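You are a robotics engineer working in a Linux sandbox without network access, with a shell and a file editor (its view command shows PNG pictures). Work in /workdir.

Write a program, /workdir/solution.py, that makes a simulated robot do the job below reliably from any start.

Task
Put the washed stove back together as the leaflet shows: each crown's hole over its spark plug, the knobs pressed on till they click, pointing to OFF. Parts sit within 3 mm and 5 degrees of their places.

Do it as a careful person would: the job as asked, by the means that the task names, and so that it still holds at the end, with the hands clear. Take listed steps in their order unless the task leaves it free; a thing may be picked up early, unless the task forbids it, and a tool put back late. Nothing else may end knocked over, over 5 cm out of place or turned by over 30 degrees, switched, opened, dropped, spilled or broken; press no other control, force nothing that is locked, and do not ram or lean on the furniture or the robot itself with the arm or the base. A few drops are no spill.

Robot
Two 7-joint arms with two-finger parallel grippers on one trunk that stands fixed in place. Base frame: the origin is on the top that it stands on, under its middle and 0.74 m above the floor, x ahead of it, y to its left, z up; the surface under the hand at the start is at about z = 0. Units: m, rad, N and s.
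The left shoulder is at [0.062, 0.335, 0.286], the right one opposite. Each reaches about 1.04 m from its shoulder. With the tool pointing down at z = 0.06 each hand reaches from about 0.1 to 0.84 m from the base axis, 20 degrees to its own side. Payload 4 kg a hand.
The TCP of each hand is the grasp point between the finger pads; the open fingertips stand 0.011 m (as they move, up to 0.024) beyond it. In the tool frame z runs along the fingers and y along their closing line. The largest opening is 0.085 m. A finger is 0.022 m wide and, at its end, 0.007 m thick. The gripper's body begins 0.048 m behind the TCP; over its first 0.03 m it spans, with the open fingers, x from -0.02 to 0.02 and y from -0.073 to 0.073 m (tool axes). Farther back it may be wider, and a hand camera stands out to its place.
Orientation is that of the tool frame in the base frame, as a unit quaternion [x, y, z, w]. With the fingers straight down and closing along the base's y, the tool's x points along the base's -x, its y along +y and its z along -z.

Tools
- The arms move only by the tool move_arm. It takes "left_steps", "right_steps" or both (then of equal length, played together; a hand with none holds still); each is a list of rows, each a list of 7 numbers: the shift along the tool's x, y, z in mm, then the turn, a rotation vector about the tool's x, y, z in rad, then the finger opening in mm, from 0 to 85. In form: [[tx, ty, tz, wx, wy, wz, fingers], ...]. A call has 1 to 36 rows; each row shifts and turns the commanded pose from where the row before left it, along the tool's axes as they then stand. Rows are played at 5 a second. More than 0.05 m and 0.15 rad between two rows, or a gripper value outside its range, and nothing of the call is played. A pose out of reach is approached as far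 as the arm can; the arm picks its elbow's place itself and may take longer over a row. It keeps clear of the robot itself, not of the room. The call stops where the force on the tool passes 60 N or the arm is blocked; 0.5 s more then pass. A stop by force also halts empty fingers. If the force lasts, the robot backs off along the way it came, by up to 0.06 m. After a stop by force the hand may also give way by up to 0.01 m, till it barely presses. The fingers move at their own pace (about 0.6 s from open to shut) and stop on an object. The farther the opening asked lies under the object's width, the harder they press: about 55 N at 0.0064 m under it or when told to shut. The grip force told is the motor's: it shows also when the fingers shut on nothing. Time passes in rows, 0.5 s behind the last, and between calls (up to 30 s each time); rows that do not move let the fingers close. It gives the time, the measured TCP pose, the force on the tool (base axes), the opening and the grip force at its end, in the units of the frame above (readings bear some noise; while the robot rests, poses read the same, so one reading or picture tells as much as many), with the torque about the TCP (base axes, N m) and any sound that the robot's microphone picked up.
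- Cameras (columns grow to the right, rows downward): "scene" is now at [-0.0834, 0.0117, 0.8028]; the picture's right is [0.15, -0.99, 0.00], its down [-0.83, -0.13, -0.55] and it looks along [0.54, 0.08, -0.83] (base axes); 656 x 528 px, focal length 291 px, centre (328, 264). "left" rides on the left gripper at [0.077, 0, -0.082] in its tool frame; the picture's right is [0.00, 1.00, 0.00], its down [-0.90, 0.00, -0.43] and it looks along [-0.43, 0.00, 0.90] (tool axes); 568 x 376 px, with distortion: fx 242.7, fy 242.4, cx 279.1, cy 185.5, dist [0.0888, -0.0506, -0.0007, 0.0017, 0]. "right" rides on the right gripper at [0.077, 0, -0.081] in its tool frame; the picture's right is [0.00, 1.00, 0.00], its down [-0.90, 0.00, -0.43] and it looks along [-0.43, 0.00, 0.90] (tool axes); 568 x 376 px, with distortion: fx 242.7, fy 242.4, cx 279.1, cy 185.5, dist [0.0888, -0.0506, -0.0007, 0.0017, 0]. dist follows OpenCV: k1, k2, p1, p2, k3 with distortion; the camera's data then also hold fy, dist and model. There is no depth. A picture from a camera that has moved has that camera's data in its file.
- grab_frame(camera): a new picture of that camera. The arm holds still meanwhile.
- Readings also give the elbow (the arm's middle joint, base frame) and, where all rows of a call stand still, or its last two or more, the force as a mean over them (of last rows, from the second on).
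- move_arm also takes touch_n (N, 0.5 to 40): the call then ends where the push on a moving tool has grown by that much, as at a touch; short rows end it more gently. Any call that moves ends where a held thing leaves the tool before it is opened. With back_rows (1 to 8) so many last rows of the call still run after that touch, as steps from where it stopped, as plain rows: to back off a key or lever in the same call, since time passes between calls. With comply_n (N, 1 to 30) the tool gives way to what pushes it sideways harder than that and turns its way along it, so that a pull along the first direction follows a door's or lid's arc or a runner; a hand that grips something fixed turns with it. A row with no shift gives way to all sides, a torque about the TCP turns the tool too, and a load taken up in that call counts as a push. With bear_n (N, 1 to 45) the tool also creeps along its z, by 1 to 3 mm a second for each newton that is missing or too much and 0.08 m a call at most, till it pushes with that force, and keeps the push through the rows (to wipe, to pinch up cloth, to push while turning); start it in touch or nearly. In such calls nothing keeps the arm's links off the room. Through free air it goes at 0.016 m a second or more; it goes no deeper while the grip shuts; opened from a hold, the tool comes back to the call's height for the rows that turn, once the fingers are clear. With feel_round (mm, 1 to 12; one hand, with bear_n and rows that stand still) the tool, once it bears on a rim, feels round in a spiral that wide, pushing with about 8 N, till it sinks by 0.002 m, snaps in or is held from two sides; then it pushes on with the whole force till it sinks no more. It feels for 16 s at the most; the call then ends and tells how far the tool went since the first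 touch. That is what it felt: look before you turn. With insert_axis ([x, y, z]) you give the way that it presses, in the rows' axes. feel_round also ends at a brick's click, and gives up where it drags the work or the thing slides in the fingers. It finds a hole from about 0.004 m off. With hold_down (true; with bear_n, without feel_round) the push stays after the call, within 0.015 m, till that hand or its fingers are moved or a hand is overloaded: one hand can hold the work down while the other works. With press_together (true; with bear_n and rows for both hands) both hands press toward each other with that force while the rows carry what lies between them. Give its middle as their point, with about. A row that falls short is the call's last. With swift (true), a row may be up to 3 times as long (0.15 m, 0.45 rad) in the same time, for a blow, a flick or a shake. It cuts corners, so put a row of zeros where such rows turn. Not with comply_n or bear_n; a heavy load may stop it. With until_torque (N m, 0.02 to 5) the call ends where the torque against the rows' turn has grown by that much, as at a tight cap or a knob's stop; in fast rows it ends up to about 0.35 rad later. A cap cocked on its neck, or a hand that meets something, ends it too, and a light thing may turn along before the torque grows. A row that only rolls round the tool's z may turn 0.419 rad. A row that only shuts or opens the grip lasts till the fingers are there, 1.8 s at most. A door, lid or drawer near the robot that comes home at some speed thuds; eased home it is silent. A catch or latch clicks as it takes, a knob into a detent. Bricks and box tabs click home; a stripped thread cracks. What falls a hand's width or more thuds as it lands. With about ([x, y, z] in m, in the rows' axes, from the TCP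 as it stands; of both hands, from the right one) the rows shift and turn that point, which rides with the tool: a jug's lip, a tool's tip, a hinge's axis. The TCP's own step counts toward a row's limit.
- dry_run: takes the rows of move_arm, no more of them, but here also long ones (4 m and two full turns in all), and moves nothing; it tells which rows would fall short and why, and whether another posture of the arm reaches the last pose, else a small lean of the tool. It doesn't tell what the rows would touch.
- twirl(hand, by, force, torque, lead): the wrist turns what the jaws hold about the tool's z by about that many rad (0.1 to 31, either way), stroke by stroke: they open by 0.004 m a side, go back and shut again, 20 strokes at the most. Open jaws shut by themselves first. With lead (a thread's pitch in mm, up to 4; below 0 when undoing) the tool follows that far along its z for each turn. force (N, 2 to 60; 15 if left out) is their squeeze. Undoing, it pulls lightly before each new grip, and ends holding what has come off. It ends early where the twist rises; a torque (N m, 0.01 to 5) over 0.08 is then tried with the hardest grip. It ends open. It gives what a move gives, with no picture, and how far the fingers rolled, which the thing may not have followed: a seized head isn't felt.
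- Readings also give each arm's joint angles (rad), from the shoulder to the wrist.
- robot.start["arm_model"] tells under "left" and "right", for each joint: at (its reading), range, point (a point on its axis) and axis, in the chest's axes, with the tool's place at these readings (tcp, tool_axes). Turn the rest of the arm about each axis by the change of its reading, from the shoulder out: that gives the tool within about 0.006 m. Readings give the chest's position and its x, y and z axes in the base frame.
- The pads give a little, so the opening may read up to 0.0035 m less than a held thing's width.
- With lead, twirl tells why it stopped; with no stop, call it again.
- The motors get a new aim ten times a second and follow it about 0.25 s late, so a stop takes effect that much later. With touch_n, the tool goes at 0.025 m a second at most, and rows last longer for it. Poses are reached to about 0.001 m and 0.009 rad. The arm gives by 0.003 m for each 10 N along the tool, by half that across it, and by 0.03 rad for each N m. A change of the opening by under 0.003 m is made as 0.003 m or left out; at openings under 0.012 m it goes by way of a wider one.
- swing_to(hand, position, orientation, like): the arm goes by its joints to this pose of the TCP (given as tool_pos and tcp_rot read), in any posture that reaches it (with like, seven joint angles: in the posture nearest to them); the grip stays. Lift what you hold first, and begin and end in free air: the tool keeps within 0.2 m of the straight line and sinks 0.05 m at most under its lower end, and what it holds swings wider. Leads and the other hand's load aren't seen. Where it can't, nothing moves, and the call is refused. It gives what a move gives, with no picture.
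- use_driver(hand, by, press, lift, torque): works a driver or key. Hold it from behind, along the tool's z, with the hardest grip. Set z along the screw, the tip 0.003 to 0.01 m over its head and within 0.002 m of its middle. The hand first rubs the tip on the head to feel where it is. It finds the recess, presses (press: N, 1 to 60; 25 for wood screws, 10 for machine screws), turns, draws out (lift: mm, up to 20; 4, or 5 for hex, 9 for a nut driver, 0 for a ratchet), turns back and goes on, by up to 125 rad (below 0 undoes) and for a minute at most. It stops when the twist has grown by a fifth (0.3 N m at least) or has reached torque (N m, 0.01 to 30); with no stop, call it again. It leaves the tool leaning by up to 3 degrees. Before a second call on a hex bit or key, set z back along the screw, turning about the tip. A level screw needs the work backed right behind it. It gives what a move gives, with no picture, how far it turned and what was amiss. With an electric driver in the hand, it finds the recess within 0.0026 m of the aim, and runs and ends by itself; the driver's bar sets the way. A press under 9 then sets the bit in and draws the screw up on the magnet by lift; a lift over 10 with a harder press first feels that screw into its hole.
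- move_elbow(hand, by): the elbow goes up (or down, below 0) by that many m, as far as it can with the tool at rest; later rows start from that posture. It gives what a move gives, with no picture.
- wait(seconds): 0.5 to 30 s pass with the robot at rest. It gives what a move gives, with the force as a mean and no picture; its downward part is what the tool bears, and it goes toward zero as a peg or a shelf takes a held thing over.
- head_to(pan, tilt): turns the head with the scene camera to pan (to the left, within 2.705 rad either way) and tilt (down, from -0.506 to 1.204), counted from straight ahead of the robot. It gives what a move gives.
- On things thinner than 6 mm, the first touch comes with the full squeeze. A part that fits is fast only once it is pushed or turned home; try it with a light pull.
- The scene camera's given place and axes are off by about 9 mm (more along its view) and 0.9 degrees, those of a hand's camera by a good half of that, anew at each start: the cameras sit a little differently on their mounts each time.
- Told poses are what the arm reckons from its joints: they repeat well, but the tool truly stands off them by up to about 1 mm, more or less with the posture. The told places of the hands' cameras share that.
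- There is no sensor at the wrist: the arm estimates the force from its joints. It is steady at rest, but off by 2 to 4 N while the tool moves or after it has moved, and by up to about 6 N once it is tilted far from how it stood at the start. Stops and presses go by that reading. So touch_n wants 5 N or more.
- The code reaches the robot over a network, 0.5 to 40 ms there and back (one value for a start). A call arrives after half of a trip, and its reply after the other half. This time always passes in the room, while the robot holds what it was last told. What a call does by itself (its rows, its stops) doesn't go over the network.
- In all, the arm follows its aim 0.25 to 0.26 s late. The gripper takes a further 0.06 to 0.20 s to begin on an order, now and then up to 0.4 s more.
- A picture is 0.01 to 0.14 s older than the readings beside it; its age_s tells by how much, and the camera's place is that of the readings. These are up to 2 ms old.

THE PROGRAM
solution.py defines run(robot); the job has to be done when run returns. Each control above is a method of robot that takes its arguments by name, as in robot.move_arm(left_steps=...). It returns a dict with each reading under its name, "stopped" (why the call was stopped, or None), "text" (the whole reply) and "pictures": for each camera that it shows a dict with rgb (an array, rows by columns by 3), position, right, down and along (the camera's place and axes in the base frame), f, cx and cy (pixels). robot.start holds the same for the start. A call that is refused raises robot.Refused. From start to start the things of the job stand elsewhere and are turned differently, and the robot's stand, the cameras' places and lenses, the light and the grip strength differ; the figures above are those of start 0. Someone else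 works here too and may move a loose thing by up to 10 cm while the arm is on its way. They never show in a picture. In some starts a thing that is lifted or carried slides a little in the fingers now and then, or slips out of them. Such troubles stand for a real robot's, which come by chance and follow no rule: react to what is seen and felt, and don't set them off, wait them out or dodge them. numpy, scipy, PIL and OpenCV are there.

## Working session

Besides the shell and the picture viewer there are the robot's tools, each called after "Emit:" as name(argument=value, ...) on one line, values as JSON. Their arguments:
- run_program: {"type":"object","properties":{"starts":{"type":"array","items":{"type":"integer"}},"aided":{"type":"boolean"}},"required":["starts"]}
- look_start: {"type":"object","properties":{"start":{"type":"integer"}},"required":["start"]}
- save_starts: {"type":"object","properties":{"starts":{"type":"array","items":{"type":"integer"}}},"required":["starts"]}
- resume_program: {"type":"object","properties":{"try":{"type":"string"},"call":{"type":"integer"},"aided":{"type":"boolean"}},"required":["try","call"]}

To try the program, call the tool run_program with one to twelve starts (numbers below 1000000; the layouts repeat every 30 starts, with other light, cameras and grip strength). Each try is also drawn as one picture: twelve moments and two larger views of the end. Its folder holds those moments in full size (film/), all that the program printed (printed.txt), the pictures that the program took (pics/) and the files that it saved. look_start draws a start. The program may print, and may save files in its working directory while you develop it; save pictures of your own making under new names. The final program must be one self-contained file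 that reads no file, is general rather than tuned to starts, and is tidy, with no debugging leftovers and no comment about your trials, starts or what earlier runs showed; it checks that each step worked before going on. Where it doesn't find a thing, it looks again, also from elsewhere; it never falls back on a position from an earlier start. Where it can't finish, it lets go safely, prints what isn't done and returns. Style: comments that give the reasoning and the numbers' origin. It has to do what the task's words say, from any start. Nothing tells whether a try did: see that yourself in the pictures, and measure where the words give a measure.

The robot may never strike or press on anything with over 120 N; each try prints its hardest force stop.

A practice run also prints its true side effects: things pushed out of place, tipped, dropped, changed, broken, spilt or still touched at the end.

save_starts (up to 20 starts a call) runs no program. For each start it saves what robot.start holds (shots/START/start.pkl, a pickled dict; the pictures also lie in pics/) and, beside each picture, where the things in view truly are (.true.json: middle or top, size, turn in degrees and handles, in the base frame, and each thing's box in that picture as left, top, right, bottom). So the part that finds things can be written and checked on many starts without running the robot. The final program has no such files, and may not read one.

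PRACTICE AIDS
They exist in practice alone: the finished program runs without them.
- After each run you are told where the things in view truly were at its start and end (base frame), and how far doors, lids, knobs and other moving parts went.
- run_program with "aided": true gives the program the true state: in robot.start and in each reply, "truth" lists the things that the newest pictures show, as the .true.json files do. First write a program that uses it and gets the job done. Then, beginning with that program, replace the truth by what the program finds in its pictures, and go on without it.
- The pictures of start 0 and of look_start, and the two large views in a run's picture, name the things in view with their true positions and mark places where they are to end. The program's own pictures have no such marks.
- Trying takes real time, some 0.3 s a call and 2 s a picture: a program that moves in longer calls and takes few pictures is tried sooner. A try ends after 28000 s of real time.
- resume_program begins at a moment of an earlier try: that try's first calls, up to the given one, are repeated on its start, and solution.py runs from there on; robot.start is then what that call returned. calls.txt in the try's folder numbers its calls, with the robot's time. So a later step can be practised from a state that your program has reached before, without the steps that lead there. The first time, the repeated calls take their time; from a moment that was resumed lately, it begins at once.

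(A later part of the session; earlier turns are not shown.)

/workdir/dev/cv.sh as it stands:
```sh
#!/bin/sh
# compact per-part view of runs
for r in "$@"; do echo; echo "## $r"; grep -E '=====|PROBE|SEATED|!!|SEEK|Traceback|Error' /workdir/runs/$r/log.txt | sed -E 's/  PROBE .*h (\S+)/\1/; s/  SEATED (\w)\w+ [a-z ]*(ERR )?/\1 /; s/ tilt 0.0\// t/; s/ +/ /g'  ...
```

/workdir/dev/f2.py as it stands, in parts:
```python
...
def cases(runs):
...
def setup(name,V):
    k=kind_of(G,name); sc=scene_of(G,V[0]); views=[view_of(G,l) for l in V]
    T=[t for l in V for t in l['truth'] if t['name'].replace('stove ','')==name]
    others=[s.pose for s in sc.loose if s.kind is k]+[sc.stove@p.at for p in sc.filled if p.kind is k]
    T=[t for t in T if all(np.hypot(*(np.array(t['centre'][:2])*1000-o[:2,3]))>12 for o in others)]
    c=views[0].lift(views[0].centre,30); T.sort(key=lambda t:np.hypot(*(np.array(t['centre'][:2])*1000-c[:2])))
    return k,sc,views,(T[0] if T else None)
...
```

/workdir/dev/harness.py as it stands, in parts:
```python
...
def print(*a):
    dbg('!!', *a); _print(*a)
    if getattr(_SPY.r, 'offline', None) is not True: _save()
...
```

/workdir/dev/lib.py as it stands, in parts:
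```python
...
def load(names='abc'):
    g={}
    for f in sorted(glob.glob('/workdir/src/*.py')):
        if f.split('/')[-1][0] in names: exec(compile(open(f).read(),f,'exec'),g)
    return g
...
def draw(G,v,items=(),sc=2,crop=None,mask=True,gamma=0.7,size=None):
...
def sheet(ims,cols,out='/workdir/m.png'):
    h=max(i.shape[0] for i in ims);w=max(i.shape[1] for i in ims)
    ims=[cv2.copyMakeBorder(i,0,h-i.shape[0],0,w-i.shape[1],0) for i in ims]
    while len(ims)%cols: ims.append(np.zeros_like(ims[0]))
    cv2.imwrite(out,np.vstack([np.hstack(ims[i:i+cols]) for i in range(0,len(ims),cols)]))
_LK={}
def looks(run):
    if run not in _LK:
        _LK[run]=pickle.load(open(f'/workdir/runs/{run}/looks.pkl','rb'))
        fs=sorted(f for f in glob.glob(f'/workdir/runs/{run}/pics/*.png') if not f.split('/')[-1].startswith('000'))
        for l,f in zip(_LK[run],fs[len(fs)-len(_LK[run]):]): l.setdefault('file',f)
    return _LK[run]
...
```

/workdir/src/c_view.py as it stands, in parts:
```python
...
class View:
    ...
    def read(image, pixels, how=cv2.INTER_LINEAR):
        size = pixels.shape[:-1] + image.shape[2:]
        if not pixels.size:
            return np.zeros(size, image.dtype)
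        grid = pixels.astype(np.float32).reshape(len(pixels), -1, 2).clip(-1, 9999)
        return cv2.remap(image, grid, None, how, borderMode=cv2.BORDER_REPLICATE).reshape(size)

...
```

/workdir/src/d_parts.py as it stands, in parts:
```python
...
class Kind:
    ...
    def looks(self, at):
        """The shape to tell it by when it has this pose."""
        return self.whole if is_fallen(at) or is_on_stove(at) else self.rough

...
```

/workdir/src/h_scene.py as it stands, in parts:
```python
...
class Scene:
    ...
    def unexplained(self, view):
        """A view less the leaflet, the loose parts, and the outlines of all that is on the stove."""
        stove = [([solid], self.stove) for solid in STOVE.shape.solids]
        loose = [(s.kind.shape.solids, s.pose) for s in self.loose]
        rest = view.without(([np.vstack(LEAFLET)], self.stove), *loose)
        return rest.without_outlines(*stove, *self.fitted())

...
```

```bash
cd /workdir/dev && export OMP_NUM_THREADS=1 && python3 - <<'E'
from lib import *
import f2
G=f2.G
ims=[]
for run,n,name,V in f2.cases(['016_start61','016_start72']):
    if 'trivet' not in name: continue
    k,sc,views,t=f2.setup(name,V)
    print(run,n,[l['call'] for l in V],t and t['centre'])
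    for v in views:
        u=sc.unexplained(v)
        ims.append(draw(G,u,[],crop=(np.array(t['centre'])*1000,110),size=420,gamma=.6))
sheet(ims,3)
E
```

```text
016_start61 289 [291, 293] [0.498, -0.211, 0.064]
016_start72 269 [271, 273] [0.486, -0.154, 0.046]
```

View /workdir/m.png

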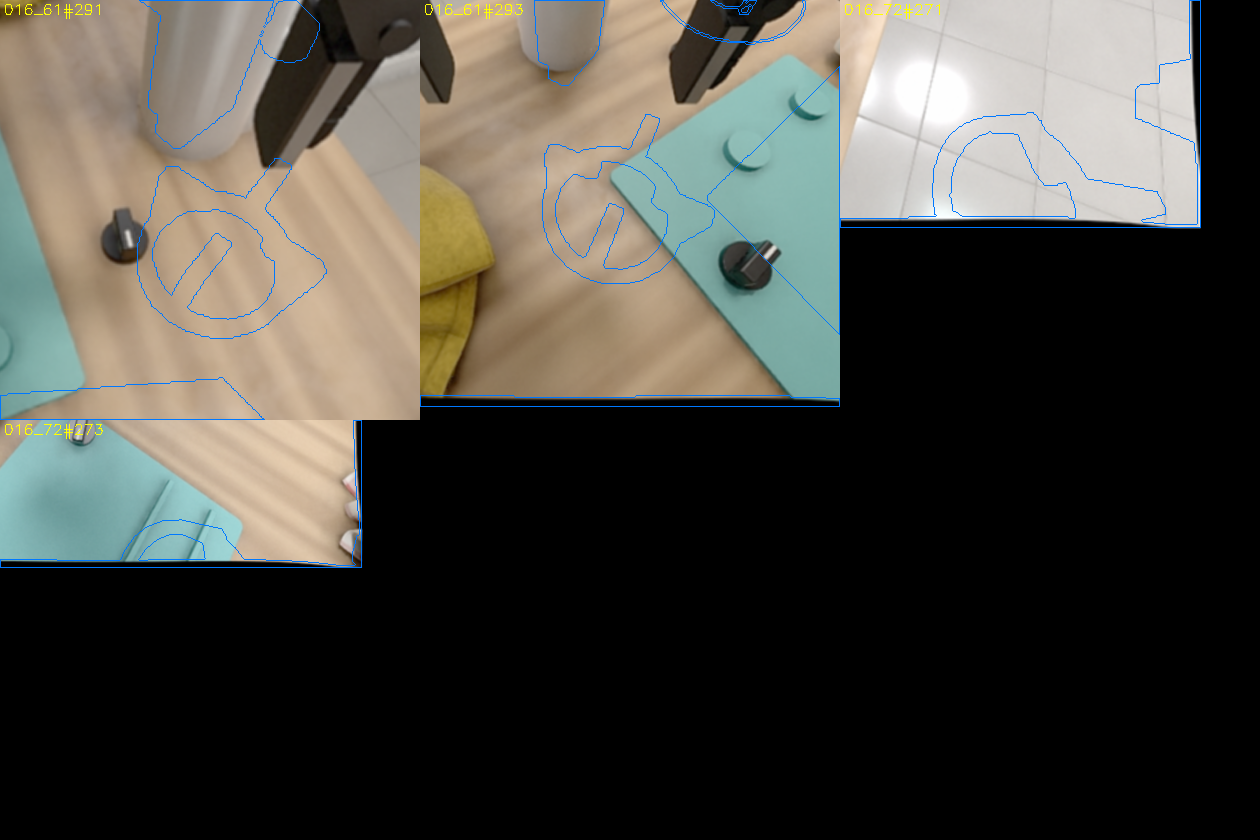

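```bash
cd /workdir/dev && export OMP_NUM_THREADS=1 && python3 - <<'E'
s=open('lib.py').read()
s=s.replace("""        for l,f in zip(_LK[run],fs[len(fs)-len(_LK[run]):]): l.setdefault('file',f)""",
"""        p0=_LK[run][0]['told'][:3,3]/1000 if 'told' in _LK[run][0] else None; k=len(fs)-len(_LK[run])
        if k and p0 is not None and np.linalg.norm(np.array(json.load(open(fs[0][:-4]+'.json'))['position'])-p0)<.004 and np.linalg.norm(np.array(json.load(open(fs[k][:-4]+'.json'))['position'])-p0)>.004: k=0
        for l,f in zip(_LK[run],fs[k:]): l.setdefault('file',f)""")
open('lib.py','w').write(s)
E
python3 - <<'E'
from lib import *
import f2
G=f2.G
ims=[]
for run,n,name,V in f2.cases(['016_start61','016_start72']):
    if 'trivet' not in name: continue
    k,sc,views,t=f2.setup(name,V)
    print(run,n,[l['call'] for l in V],t and t['centre'])
    for v in views:
        u=sc.unexplained(v)
        ims.append(draw(G,u,[],crop=(np.array(t['centre'])*1000,110),size=340,gamma=.6))
sheet(ims,4)
E
```

```text
016_start61 289 [291, 293] [0.498, -0.211, 0.064]
016_start72 269 [271, 273] [0.486, -0.154, 0.046]
```

View /workdir/m.png

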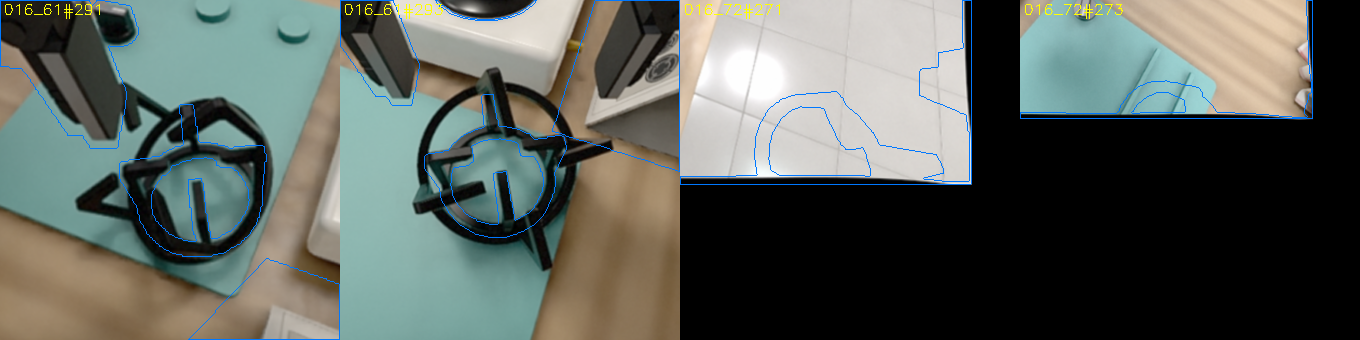

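```bash
cd /workdir/dev && export OMP_NUM_THREADS=1 && ls ../runs/016_start72/pics | wc -l; ls ../runs/016_start72/pics | sed -n '1,8p;200,204p'; python3 - <<'E'
import pickle
L=pickle.load(open('../runs/016_start72/looks.pkl','rb')); print(len(L),[l['call'] for l in L[:5]])
E
ls ../runs/016_start72/pics | tail -4; cat ../runs/016_start72/printed.txt | tail -5
```

```text
976
000_left.json
000_left.png
000_right.json
000_right.png
000_scene.json
000_scene.png
008_left.json
008_left.png
1147_left.png
1149_left.json
1149_left.png
114_left.json
114_left.png
485 [6, 8, 10, 12, 14]
996_right.json
996_right.png
998_right.json
998_right.png
medium trivet: it isn't to be seen
medium trivet: it isn't to be seen
medium trivet: it isn't to be seen
medium trivet: it isn't to be seen
not in place: medium trivet, small trivet, large trivet, knob, knob, knob
```

```bash
cd /workdir/dev && export OMP_NUM_THREADS=1 && sed -i "s|if not f.split('/')\[-1\].startswith('000'))|if not f.split('/')[-1].startswith('000')); fs.sort(key=lambda f:int(f.split('/')[-1].split('_')[0]))|" lib.py && python3 - <<'E'
from lib import *
import f2
G=f2.G
ims=[]
for run,n,name,V in f2.cases(['016_start61','016_start72']):
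    if 'trivet' not in name: continue
    k,sc,views,t=f2.setup(name,V)
    print(run,n,[l['call'] for l in V],t and t['centre'])
    for v in views:
        u=sc.unexplained(v)
        ims.append(draw(G,u,[],crop=(np.array(t['centre'])*1000,110),size=340,gamma=.6))
sheet(ims,4)
E
python3 f2.py 016_start61,016_start72,016_start63,016_start69,016_start76,016_start66
```

```text
016_start61 289 [291, 293] [0.498, -0.211, 0.064]
016_start72 269 [271, 273] [0.486, -0.154, 0.046]
BAD start61 101 centre cap z0.106 t0 | good None | bad 0.58 e2 t32 4s
ok  start61 163 small cap z0.018 t0 | good 0.98 e1.0/0 | bad 0.58 e7 t22 2s
ok  start61 184 small cap z0.084 t35 | good 0.89 e1.4/2 | bad 0.47 e50 t44 2s
ok  start61 203 small cap z0.072 t7 | good 0.73 e1.1/3 | bad 0.40 e23 t67 3s
ok  start61 230 small cap z0.084 t36 | good 0.90 e1.2/2 | bad 0.60 e10 t33 2s
ok  start61 289 medium trivet z0.064 t31 | good 0.90 e1.4/0 | bad 0.35 e11 t26 7s
BAD start72 117 centre cap z0.106 t0 | good None | bad 0.72 e2 t24 3s
ok  start72 162 small cap z0.018 t0 | good 0.97 e0.6/2 | bad 0.63 e3 t18 2s
ok  start72 185 small cap z0.084 t36 | good 0.91 e0.9/2 | bad 0.54 e8 t25 2s
ok  start72 217 small cap z0.069 t0 | good 0.96 e1.5/1 | bad 0.36 e46 t58 2s
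ok  start72 269 medium trivet z0.046 t0 | good 0.84 e1.6/0 | bad 0.19 e14 t17 6s
BAD start63 101 centre cap z0.106 t0 | good 0.48 e7.6/7 | bad 0.53 e101 t88 3s
BAD start69 101 centre cap z0.106 t0 | good 0.51 e6.4/4 | bad 0.63 e97 t91 3s
ok  start69 222 small cap z0.018 t0 | good 0.97 e0.5/1 | bad 0.60 e7 t23 2s
ok  start69 244 small cap z0.084 t35 | good 0.88 e0.7/2 | bad 0.54 e11 t29 2s
ok  start69 278 small cap z0.069 t0 | good 0.97 e0.3/1 | bad 0.45 e18 t10 2s
ok  start69 327 medium trivet z0.042 t5 | good 0.82 e1.5/0 | bad 0.36 e9 t6 6s
ok  start69 347 medium trivet z0.098 t3 | good 0.68 e1.8/0 | bad 0.42 e124 t97 11s
ok  start69 392 small trivet z0.037 t180 | good 0.86 e1.9/0 | bad 0.42 e50 t1 6s
ok  start76 74 large crown z0.027 t0 | good 0.70 e0.9/1 | bad 0.63 e6 t178 4s
BAD start76 104 ring z0.012 t180 | good 0.87 e2.6/2 | bad 0.90 e239 t86 2s
ok  start76 143 centre cap z0.003 t180 | good 0.77 e0.9/2 | bad 0.45 e155 t52 3s
ok  start76 184 centre cap z0.106 t174 | good 0.85 e1.2/7 | bad 0.76 e1 t21 2s
BAD start76 207 centre cap z0.106 t180 | good 0.40 e6.6/9 | bad 0.54 e380 t31 3s
ok  start66 74 large crown z0.027 t0 | good 0.79 e0.7/1 | bad 0.59 e8 t175 2s
ok  start66 102 ring z0.012 t180 | good 0.89 e1.3/1 | bad 0.74 e206 t84 2s
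ok  start66 177 ring z0.018 t173 | good 0.96 e1.3/1 | bad 0.44 e162 t94 2s
ok  start66 192 ring z0.019 t180 | good 0.98 e1.3/0 | bad 0.27 e37 t41 2s
ok  start66 207 ring z0.012 t180 | good 0.99 e1.7/1 | bad 0.32 e175 t43 3s
```

View /workdir/m.png

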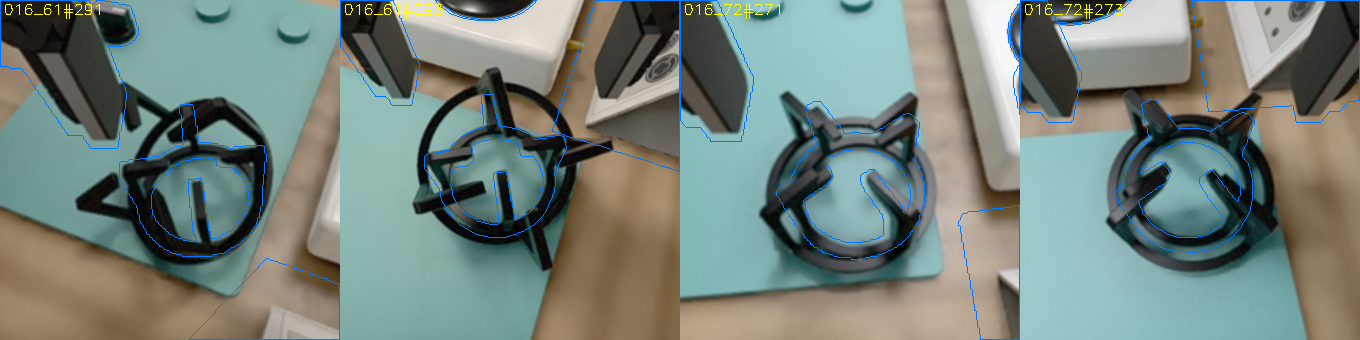

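```bash
cd /workdir && W=330 dev/cv.sh 016_start66 | tail -14; grep -n -E 'PLAN|=====|!!|MEASURE|SEEK' runs/016_start66/log.txt | sed -n '/upside down/,$p' | cut -c1-200 | head -40
```

```text
 ring t157.8 !! ring: it slipped out of the fingers  SEEK ring [399.3 231.8 94.5] -> [('[398.1 370.2 8.7 h4.8 t0.9]', np.float64(0.89), 'ERR [1.1 0.2 0.7] dh -0.0 tilt 0.9/180')] TRUE [397. 370. 12.] h135.0 t180 
 AUDIT t179.7 T [-0.6 0.2 -0.8] dh 0.1 t0 T [-0.4 0.4 -1. ] dh 0.1 t0 T [-0.5 0.5 -1. ] dh 0.1 t0 
 ring t189.4 2.17 1.87 1.87 2.17 1.67 1.87 1.87 1.77 1.87 1.67 1.87 1.97 1.77 2.07 !! ring: it has no recess underneath, so it must be upside down  SEEK ring [397.6 370.9 0. ] -> [('[397.9 371.5 8.6 h0.1 t0.6]', np.float64(0.98), 'ERR [0.9 1.6 0.6] dh 0.0 tilt 0.6/180')] TRUE [397. 370. 12.] h135.0 t180 
 AUDIT t256.8 T [-0.6 0.2 -0.8] dh 1.1 t0 T [-0.4 0.4 -1. ] dh 0.1 t0 T [-0.5 0.5 -1. ] dh 0.1 t0 
 ring t266.3 
 ring t291.4  SEEK ring [270.3 522.3 62.3] -> [('[284.8 483.5 14.1 h1.6 t5.5]', np.float64(0.98), 'ERR [-0.1 2.1 0.1] dh 0.0 tilt 5.5/174')] TRUE [285. 481. 18.] h-26.0 t174 !! ring: it slipped out of the fingers 
 ring t316.3  SEEK ring [314.8 454. 0. ] -> [('[285.3 489.4 14.8 h-0.6 t7.5]', np.float64(0.96), 'ERR [0.4 0.9 0.7] dh -0.0 tilt 7.5/173')] TRUE [285. 488. 18.] h-24.0 t173 !! ring: it slipped out of the fingers 
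 ring t338.1  SEEK ring [286. 489.6 0. ] -> [('[281.1 514.0 15.8 h0.0 t0.3]', np.float64(0.98), 'ERR [0.1 1. 0.8] dh 0.0 tilt 0.3/180')] TRUE [281. 513. 19.] h-24.0 t180 !! ring: it slipped out of the fingers 
 ring t362.7  SEEK ring [391.1 343.6 0. ] -> [('[378.3 389.0 8.5 h-4.1 t0.8]', np.float64(0.99), 'ERR [1.3 1. 0.5] dh 0.0 tilt 0.8/180')] TRUE [377. 388. 12.] h-55.0 t180 1.92 2.02 2.12 1.92 2.22 2.22 1.72 2.12 1.82 2.02 2.12 1.82 1.82 1.92 !! ring: it has no recess underneath, so it must be upside down  SEEK ring [378.3 389.1 0
 AUDIT t442.6 T [-0.6 0.2 -0.8] dh 2.1 t0 T [-0.4 0.4 -1. ] dh 0.1 t0 T [-0.5 0.5 -1. ] dh 0.1 t0 
 ring t451.1 
 ring t476.8  SEEK ring [270.3 522.3 62.3] -> [('[278.9 478.7 14.4 h0.2 t5.4]', np.float64(0.96), 'ERR [-0.1 1.3 1.3] dh 0.0 tilt 5.4/174')] TRUE [279. 477. 17.] h129.0 t174 1.83 2.13 1.93 1.73 1.73 1.83 1.93 1.73 1.83 1.63 1.73 1.63 1.63 1.53 !! ring: it has no recess underneath, so it must be upside down  SEEK ring [280.9 477.
 AUDIT t556.4 T [-0.6 0.2 -0.8] dh 1.1 t0 T [-0.4 0.4 -1. ] dh 0.1 t0 T [-0.5 0.5 -1. ] dh 0.1 t0 
 ring t566.0 !! not in place: ring, centre cap, small cap, medium cap, medium trivet, small trivet, large trivet, knob, knob, knob 
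235:!! ring: it has no recess underneath, so it must be upside down
243:  SEEK ring [397.6 370.9   0. ] -> [('[397.9 371.5 8.6 h0.1 t0.6]', np.float64(0.98), 'ERR [0.9 1.6 0.6] dh 0.0 tilt 0.6/180')] TRUE [397. 370.  12.] h135.0 t180
244:===== AUDIT t256.8
248:  MEASURE large crown 1 [395.5 206.1 74.4 h-54.0 t0.0] s0.88 n381 ERR [0.5 0.1 1.4] dh 0.0 tilt 0.0/0 from (0.5 -0.3 1.7 | -0.0 0.1 -1.1)
254:  MEASURE small crown 1 [388.5 73.8 74.9 h37.1 t0.0] s0.84 n205 ERR [ 0.5 -0.2  1.8] dh 0.1 tilt 0.0/0 from (0.1 -0.7 2.3 | -0.0 0.1 0.0)
260:  MEASURE medium crown 1 [382.6 -46.6 72.8 h-22.5 t0.0] s0.90 n241 ERR [ 0.6  0.4 -0.4] dh 0.5 tilt 0.0/0 from (0.4 -0.4 0.2 | -0.0 0.1 0.4)
263:===== ring t266.3
264:  PLAN ring 998 c38.3 left pitch -120 w21.1 roll -113->5 goal [270.3 522.3 62.3 h60.0 t60.0] STOPOVER
268:  MEASURE ring 1 [397.3 370.3 12.4 h60.7 t179.6] s0.87 n67 ERR [ 0.3  0.3 -3.6] dh 0.0 tilt 179.6/180 from (0.1 -0.1 -0.3 | -0.1 -0.2 0.0)
269:  PLAN ring 979 c39.4 left pitch -120 w21.1 roll -113->5 goal [270.3 522.3 62.3 h60.0 t60.0] STOPOVER
272:  MEASURE ring 2 [397.1 370.1 12.5 h-27.2 t179.6] s0.78 n118 ERR [ 0.1  0.1 -3.5] dh -0.0 tilt 179.6/180 from (-0.2 -0.2 0.1 | 0.1 -0.1 0.0)
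280:===== ring t291.4
287:  SEEK ring [270.3 522.3  62.3] -> [('[284.8 483.5 14.1 h1.6 t5.5]', np.float64(0.98), 'ERR [-0.1  2.1  0.1] dh 0.0 tilt 5.5/174')] TRUE [285. 481.  18.] h-26.0 t174
288:  PLAN ring 488 c0.3 left pitch 0 w21.1 roll -20->-4 goal [395.0 206.4 95.4 h-17.9 t0.1] 
292:  MEASURE ring 1 [285.4 482.2 14.5 h2.1 t6.7] s0.97 n87 ERR [0.4 0.7 0.5] dh -0.0 tilt 6.7/174 from (0.0 -0.0 0.0 | 0.2 0.0 -0.0)
293:  PLAN ring 380 c0.3 left pitch 0 w21.1 roll -17->-4 goal [395.0 206.4 95.4 h-17.9 t0.1] 
296:  MEASURE ring 2 [285.0 482.6 14.4 h17.1 t6.2] s0.94 n161 ERR [0.1 1.2 0.4] dh 0.0 tilt 6.2/174 from (-0.4 0.4 -0.1 | -0.6 0.1 0.0)
302:!! ring: it slipped out of the fingers
304:===== ring t316.3
311:  SEEK ring [314.8 454.    0. ] -> [('[285.3 489.4 14.8 h-0.6 t7.5]', np.float64(0.96), 'ERR [0.4 0.9 0.7] dh -0.0 tilt 7.5/173')] TRUE [285. 488.  18.] h-24.0 t173
312:  PLAN ring 498 c0.3 left pitch 0 w21.1 roll -20->-4 goal [395.0 206.4 95.4 h-17.9 t0.1] 
316:  MEASURE ring 1 [285.4 489.1 15.7 h-0.7 t7.6] s0.92 n87 ERR [0.5 0.6 1.6] dh 0.0 tilt 7.6/173 from (0.0 -0.0 0.1 | 0.0 -0.0 -0.0)
317:  PLAN ring 380 c0.3 left pitch 0 w21.1 roll -20->-4 goal [395.0 206.4 95.4 h-17.9 t0.1] 
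320:  MEASURE ring 2 [284.8 489.6 15.4 h14.3 t7.0] s0.91 n161 ERR [-0.1  1.2  1.3] dh 0.0 tilt 7.0/173 from (-0.6 0.6 -0.3 | -0.6 0.1 0.0)
326:!! ring: it slipped out of the fingers
328:===== ring t338.1
335:  SEEK ring [286.  489.6   0. ] -> [('[281.1 514.0 15.8 h0.0 t0.3]', np.float64(0.98), 'ERR [0.1 1.  0.8] dh 0.0 tilt 0.3/180')] TRUE [281. 513.  19.] h-24.0 t180
336:  PLAN ring 431 c0.0 left pitch 0 w21.1 roll -3->-4 goal [395.0 206.4 95.4 h-17.9 t0.1] 
340:  MEASURE ring 1 [281.5 513.6 15.9 h0.0 t0.0] s0.96 n86 ERR [0.5 0.6 0.9] dh -0.0 tilt 0.0/180 from (-0.1 0.0 -0.1 | -0.3 -0.0 0.0)
341:  PLAN ring 378 c0.0 left pitch 0 w21.1 roll -3->-4 goal [395.0 206.4 95.4 h-17.9 t0.1] 
344:  MEASURE ring 2 [281.3 513.9 15.7 h45.0 t0.0] s0.95 n161 ERR [0.3 0.9 0.7] dh 0.0 tilt 0.0/180 from (-0.2 0.3 -0.1 | -0.0 0.0 -0.0)
350:!! ring: it slipped out of the fingers
352:===== ring t362.7
359:  SEEK ring [391.1 343.6   0. ] -> [('[378.3 389.0 8.5 h-4.1 t0.8]', np.float64(0.99), 'ERR [1.3 1.  0.5] dh 0.0 tilt 0.8/180')] TRUE [377. 388.  12.] h-55.0 t180
360:  PLAN ring 506 c0.3 left pitch 0 w21.1 roll -6->-4 goal [395.0 206.4 95.4 h-17.9 t0.1] 
365:  MEASURE ring 1 [378.3 388.6 8.9 h-4.1 t0.0] s0.92 n87 ERR [1.3 0.6 0.9] dh 0.0 tilt 0.0/180 from (0.1 0.0 0.3 | -0.4 -0.3 -0.0)
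366:  PLAN ring 380 c0.3 left pitch 0 w21.1 roll -6->-4 goal [395.0 206.4 95.4 h-17.9 t0.1] 
369:  MEASURE ring 2 [378.0 388.8 8.9 h10.9 t0.0] s0.94 n159 ERR [1.  0.8 0.9] dh 0.0 tilt 0.0/180 from (-0.3 0.2 -0.0 | -0.0 0.0 0.0)
408:!! ring: it has no recess underneath, so it must be upside down
416:  SEEK ring [378.3 389.1   0. ] -> [('[378.8 389.8 8.8 h-0.0 t0.4]', np.float64(0.98), 'ERR [0.9 0.8 0.8] dh 0.0 tilt 0.4/180')] TRUE [378. 389.  12.] h-55.0 t180
```

```bash
cd /workdir && cat dev/p2.py; cat dev/land.py; python3 dev/land.py 014 016 2>&1 | cut -c1-170 | head -80
```

```text
"""Offline: plans for the parts as they lay after each drop."""
from f2 import *
import os
G2=load('abcdefghi'); G.update(G2); 
import f2
class R:
    def __init__(s,run): s.start=pickle.load(open(f'/workdir/runs/{run}/rec.pkl','rb'))[0][2]
cache=pickle.load(open('/workdir/dev/falls.pkl','rb')) if os.path.exists('/workdir/dev/falls.pkl') else {}
sel=sys.argv[2] if len(sys.argv)>2 else '.'
for run,n,name,V in cases(sys.argv[1].split(',')):
    if not re.search(sel,f'{run} {n} {name}'): continue
    k,sc,views,t=setup(name,V)
    if (run,n) not in cache:
        cache[run,n]=G['search'](k,[sc.unexplained(v) for v in views],views[0].lift(views[0].centre,30))[0].pose; pickle.dump(cache,open('/workdir/dev/falls.pkl','wb'))
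    job=G['Job'](R(run)); job.scene=sc; at=cache[run,n]
    part=G['Sighting'](k,at,.9,None); sc.loose.append(part)
    if k.is_flat and t['tilt']>90: sc.turn_over(k); part=sc.known(k)[0]; at=part.pose
    first=looks(run)[0]['truth']; seen={}
    for l in looks(run):
        if l['call']<n:
            for nm,p,s in l['loose'] or []:
                if p[2,3]<30 and tilt(p)<.05 and all(np.hypot(*(p[:2,3]-o.pose[:2,3]))>25 for o in sc.loose): seen[nm,round(p[0,3]/30),round(p[1,3]/30)]=(kind_of(G,nm),p[:3,3])
    sc.vacated=[G['Sighting'](a,pose(b),1,None) for a,b in seen.values()]
    t0=time.time(); P=job.choose(part,job.arms); dt=time.time()-t0
    d=lambda p:f"c{p.cost:.1f} {p.arm.name} w{p.hold.width} pitch{p.hold.pitch} lean {tilt(p.start@p.hold.tool@pose(axes=G['DOWN']))/DEG:.0f}->{tilt(p.goal.pose@p.hold.tool@pose(axes=G['DOWN']))/DEG:.0f} slant {tilt(p.goal.pose)/DEG:.0f} at {p.goal.pose[:3,3].round()}"
    print(run[4:],n,name,at[:3,3].round(),f't{tilt(at)/DEG:.0f}',len(P),P and d(P[0]),f'{dt:.0f}s',flush=True)
import sys,pickle,numpy as np,glob,re
for f in sorted(sum([glob.glob(f'/workdir/runs/{p}_*/rec.pkl') for p in sys.argv[1:]],[])):
    R=pickle.load(open(f,'rb')); L=open(f[:-7]+'log.txt').read().split('\n')
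    for j,l in enumerate(L):
        m=re.match(r'!! (.*): it slipped',l)
        if not m: continue
        i=max(int(x[1:].split()[0]) for x in L[:j] if x.startswith('#') and ('left the tool' in x or 'INJ' in x or ' pic ' in x))
        r=R[i][2]; h='left' if 'left_steps' in R[i][1] else 'right'
        if R[i][0]!='move_arm': r=R[i-1][2]; h=R[i][1]['camera']
        p=np.array(r[h+'_tool_pos'])*1000; out=None
        for n,k,q in R[i+1:i+16]:
            if n=='grab_frame':
                T=[t for t in q['truth'] if t['name'].replace('stove ','')==m[1]]; T.sort(key=lambda t:np.hypot(*(np.array(t['centre'][:2])*1000-p[:2])))
                if T: out=T[0]; break
        print(f.split('/')[-2][-7:],i,'inj' if 'INJ' in r['text'] else 'REAL',m[1],p.round().astype(int).tolist(),'->',out and ([round(c*1000) for c in out['centre']],out['tilt']))
_start0 45 inj medium crown [398, -39, 133] -> ([417, -95, 81], 16)
_start0 72 inj small crown [392, -35, 131] -> ([319, -97, 77], 180)
_start0 100 inj large crown [386, 302, 153] -> ([373, 348, 27], 5)
_start0 128 inj ring [374, 175, 149] -> ([396, 229, 100], 2)
_start0 157 inj centre cap [483, 320, 161] -> ([464, 373, 11], 180)
_start0 205 inj medium trivet [427, -216, 178] -> ([452, -268, 43], 5)
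_start0 406 inj large trivet [398, 281, 234] -> ([448, 302, 75], 50)
_start0 472 inj knob [283, 36, 135] -> ([286, 66, 86], 26)
_start0 527 inj knob [405, -197, 132] -> None
start12 45 inj medium crown [407, 16, 132] -> ([403, -17, 84], 4)
start12 101 inj small crown [412, 30, 132] -> ([441, 67, 80], 172)
start12 129 inj large crown [390, 360, 154] -> ([371, 411, 27], 0)
start12 157 inj ring [396, 228, 148] -> ([409, 281, 100], 2)
start12 188 inj centre cap [487, 364, 161] -> ([488, 395, 11], 180)
start12 231 inj medium trivet [470, -322, 177] -> ([469, -376, 34], 5)
start12 246 REAL medium trivet [455, -304, 177] -> ([457, -355, 36], 7)
start12 317 inj small trivet [405, 70, 206] -> ([470, 37, 119], 40)
start12 400 inj large trivet [464, 410, 229] -> ([349, 527, 42], 176)
start12 482 inj knob [275, 386, 134] -> ([229, 510, 21], 123)
start12 514 inj knob [295, 39, 134] -> ([299, 1, 80], 0)
start12 549 inj knob [369, -186, 133] -> ([388, -276, 22], 180)
_start3 45 inj medium crown [410, -37, 131] -> ([413, -75, 83], 4)
_start3 75 inj small crown [399, -34, 131] -> ([376, -96, 80], 37)
_start3 102 inj large crown [386, 286, 154] -> ([369, 338, 45], 39)
_start3 181 inj medium trivet [383, -65, 178] -> ([424, -62, 98], 3)
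_start3 213 inj small trivet [448, -129, 206] -> ([474, -157, 37], 0)
_start3 243 inj large trivet [442, 403, 214] -> ([447, 443, 37], 0)
_start3 283 inj knob [288, -6, 133] -> ([287, 10, 80], 0)
_start3 322 inj knob [340, -167, 175] -> ([308, -228, 26], 90)
_start9 45 inj medium crown [397, -46, 132] -> ([398, -80, 84], 4)
_start9 101 inj small crown [403, -32, 133] -> ([442, 6, 79], 173)
_start9 150 inj large crown [383, 298, 154] -> ([365, 342, 31], 17)
_start9 178 inj ring [411, 247, 149] -> ([402, 226, 100], 3)
_start9 207 inj centre cap [476, 295, 162] -> ([480, 314, 9], 22)
_start9 231 inj medium trivet [442, -241, 178] -> ([475, -300, 41], 4)
_start9 314 inj small trivet [399, 11, 205] -> ([444, -7, 109], 5)
_start9 344 inj large trivet [459, 346, 236] -> ([361, 349, 41], 176)
_start9 423 inj knob [271, 316, 135] -> ([247, 364, 22], 0)
_start9 457 inj knob [307, -108, 133] -> ([392, -150, 17], 101)
start61 99 inj centre cap [406, 214, 160] -> ([440, 240, 106], 0)
start61 161 inj small cap [303, -153, 141] -> ([275, -194, 18], 0)
start61 182 inj small cap [409, 81, 140] -> ([402, 40, 84], 35)
start61 201 REAL small cap [365, 37, 132] -> ([392, 35, 72], 7)
start61 228 inj small cap [403, 64, 144] -> ([399, 44, 84], 36)
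start61 287 inj medium trivet [447, -196, 183] -> ([498, -211, 64], 31)
start63 99 inj centre cap [411, 225, 161] -> ([425, 238, 106], 0)
start66 72 REAL large crown [342, 396, 132] -> ([341, 396, 27], 0)
start66 100 inj ring [379, 193, 151] -> ([397, 370, 12], 180)
start66 175 inj ring [307, 493, 152] -> ([285, 488, 18], 173)
start66 190 inj ring [276, 527, 137] -> ([281, 513, 19], 180)
start66 205 inj ring [387, 386, 149] -> ([377, 388, 12], 180)
start69 99 inj centre cap [409, 214, 161] -> ([431, 215, 106], 0)
start69 220 inj small cap [302, -154, 140] -> ([274, -190, 18], 0)
start69 242 inj small cap [402, 73, 142] -> ([398, 34, 84], 35)
start69 276 inj small cap [357, 59, 143] -> ([313, 39, 69], 0)
start69 325 inj medium trivet [432, -200, 182] -> ([462, -248, 42], 5)
start69 345 inj medium trivet [369, -73, 178] -> ([403, -66, 98], 3)
start69 390 inj small trivet [441, -92, 206] -> ([503, -269, 37], 180)
start72 115 inj centre cap [415, 276, 161] -> ([436, 294, 106], 0)
start72 160 inj small cap [314, -108, 144] -> ([277, -140, 18], 0)
start72 183 inj small cap [407, 137, 140] -> ([400, 100, 84], 36)
start72 215 inj small cap [366, 122, 142] -> ([317, 96, 69], 0)
start72 267 inj medium trivet [455, -157, 183] -> ([486, -154, 46], 0)
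start76 72 REAL large crown [355, 406, 131] -> ([355, 407, 27], 0)
start76 102 inj ring [411, 280, 151] -> ([403, 396, 12], 180)
start76 141 inj centre cap [518, 344, 164] -> ([381, 313, 3], 180)
start76 182 inj centre cap [399, 213, 164] -> ([391, 178, 106], 174)
start76 205 inj centre cap [396, 189, 161] -> ([380, 186, 106], 180)
```

```bash
cd /workdir && sed -n '263,282p' runs/016_start66/log.txt | cut -c1-210; cd dev; export OMP_NUM_THREADS=1; python3 - <<'E'
from lib import *
G=load('abcdefgh')
R=pickle.load(open('../runs/016_start66/rec.pkl','rb'))
from scipy.spatial.transform import Rotation as Ro
for i in range(160,172):
    n,k,r=R[i]
    if isinstance(r,dict) and 'left_tcp_rot' in r:
        print(i,n,np.round(np.array(r['left_tool_pos'])*1000),Ro.from_quat(r['left_tcp_rot']).as_matrix()[:,2].round(2),Ro.from_quat(r['left_tcp_rot']).as_matrix()[:,0].round(2),[(t['centre'],t['tilt']) for t in r.get('truth') or [] if 'ring' in t['name']])
E
```

```text
===== ring t266.3
  PLAN ring 998 c38.3 left pitch -120 w21.1 roll -113->5 goal [270.3 522.3 62.3 h60.0 t60.0] STOPOVER
#152 move_arm l t272.5 n22  [334.7 428.1  66.1] F [-0.3, 1.6, 0.5] w 85.2 q [-108, 80, -62, 121, 18, 41, 103] ["left joints allow a turn about the tool's z of: [2.094, -6.283]"]
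#153 pic left
  LOOSE *ring [397, 370, 13] 0.98 t180; *centre cap [522, 403, 15] 0.98; knob [228, 365, 7] 0.98; knob [376, -404, 5] 0.93 t17; large trivet [523, 574, 5] 0.92; medium cap [277, -278, 16] 0.91 t6; knob [233, -3
  MEASURE ring 1 [397.3 370.3 12.4 h60.7 t179.6] s0.87 n67 ERR [ 0.3  0.3 -3.6] dh 0.0 tilt 179.6/180 from (0.1 -0.1 -0.3 | -0.1 -0.2 0.0)
  PLAN ring 979 c39.4 left pitch -120 w21.1 roll -113->5 goal [270.3 522.3 62.3 h60.0 t60.0] STOPOVER
#155 move_arm l t275.8 n5  [409.9 432.   45.8] F [0.5, 1.6, 0.8] w 34.8 q [-96, 83, -62, 113, 17, 38, 100] ["left joints allow a turn about the tool's z of: [2.094, -6.109]"]
#156 pic left
  MEASURE ring 2 [397.1 370.1 12.5 h-27.2 t179.6] s0.78 n118 ERR [ 0.1  0.1 -3.5] dh -0.0 tilt 179.6/180 from (-0.2 -0.2 0.1 | 0.1 -0.1 0.0)
#157 move_arm l t278.0 n8 {'touch_n': 10} [425.4 406.5  28.9] F [-1.0, 1.7, 0.6] w 34.8 q [-92, 85, -60, 115, 18, 32, 99] ["left joints allow a turn about the tool's z of: [2.094, -6.283]"]
#158 move_arm l t279.3 n2  [426.  405.8  30.4] F [-0.1, 0.1, 3.7] w 19.9 q [-92, 85, -60, 115, 18, 31, 99] ["left joints allow a turn about the tool's z of: [2.094, -6.283]"]
#159 move_arm l t286.3 n32  [244.9 564.2  97.1] F [-0.6, 0.1, -0.4] w 19.6 q [-61, 61, -9, 80, 1, 99, -9] ["left joints allow a turn about the tool's z of: [4.014, -3.84]"]
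#160 move_arm l t288.8 n10 {'touch_n': 8} [244.4 563.4  69.2] F [-0.6, -0.3, 0.6] w 19.6 q [-61, 64, -9, 80, 1, 96, -8] ["left joints allow a turn about the tool's z of: [4.014, -3.84]"]
#161 move_arm l t290.1 n2  [244.4 563.5  69.3] F [-0.4, 0.0, 2.0] w 35.2 q [-61, 64, -9, 80, 1, 96, -8] ["left joints allow a turn about the tool's z of: [4.014, -3.84]"]
#162 move_arm l t291.4 n4  [252.9 579.  109.7] F [-0.7, 0.3, 1.0] w 35.2 q [-61, 61, -10, 76, 1, 103, -9] ["left joints allow a turn about the tool's z of: [4.014, -3.665]"]
#163 pic left
===== ring t291.4
#164 move_arm l t293.9 n9  [283.8 562.7 234.2] F [-1.0, 0.4, -0.1] w 85.2 q [-54, 8, -9, 113, 1, 60, -27] ["left joints allow a turn about the tool's z of: [3.665, -2.618]"]
#165 pic left
160 move_arm [244. 563.  69.] [-0.43 -0.75 -0.5 ] [ 0.25  0.43 -0.87] [([0.271, 0.522, 0.069], 60)]
161 move_arm [244. 564.  69.] [-0.43 -0.75 -0.5 ] [ 0.25  0.43 -0.87] [([0.273, 0.533, 0.056], 61)]
162 move_arm [253. 579. 110.] [-0.43 -0.75 -0.5 ] [ 0.25  0.43 -0.86] [([0.285, 0.481, 0.018], 174)]
164 move_arm [284. 563. 234.] [-0. -0. -1.] [ 0.31  0.95 -0.  ] [([0.285, 0.481, 0.018], 174)]
166 move_arm [246. 529. 197.] [-0.  0. -1.] [-0.95  0.31  0.  ] [([0.285, 0.481, 0.018], 174)]
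168 move_arm [293. 447. 112.] [-0.01  0.09 -1.  ] [0.96 0.28 0.02] [([0.285, 0.481, 0.018], 174)]
171 move_arm [273. 517.  79.] [-0.02  0.12 -0.99] [0.96 0.29 0.02] [([0.285, 0.481, 0.018], 174)]
```

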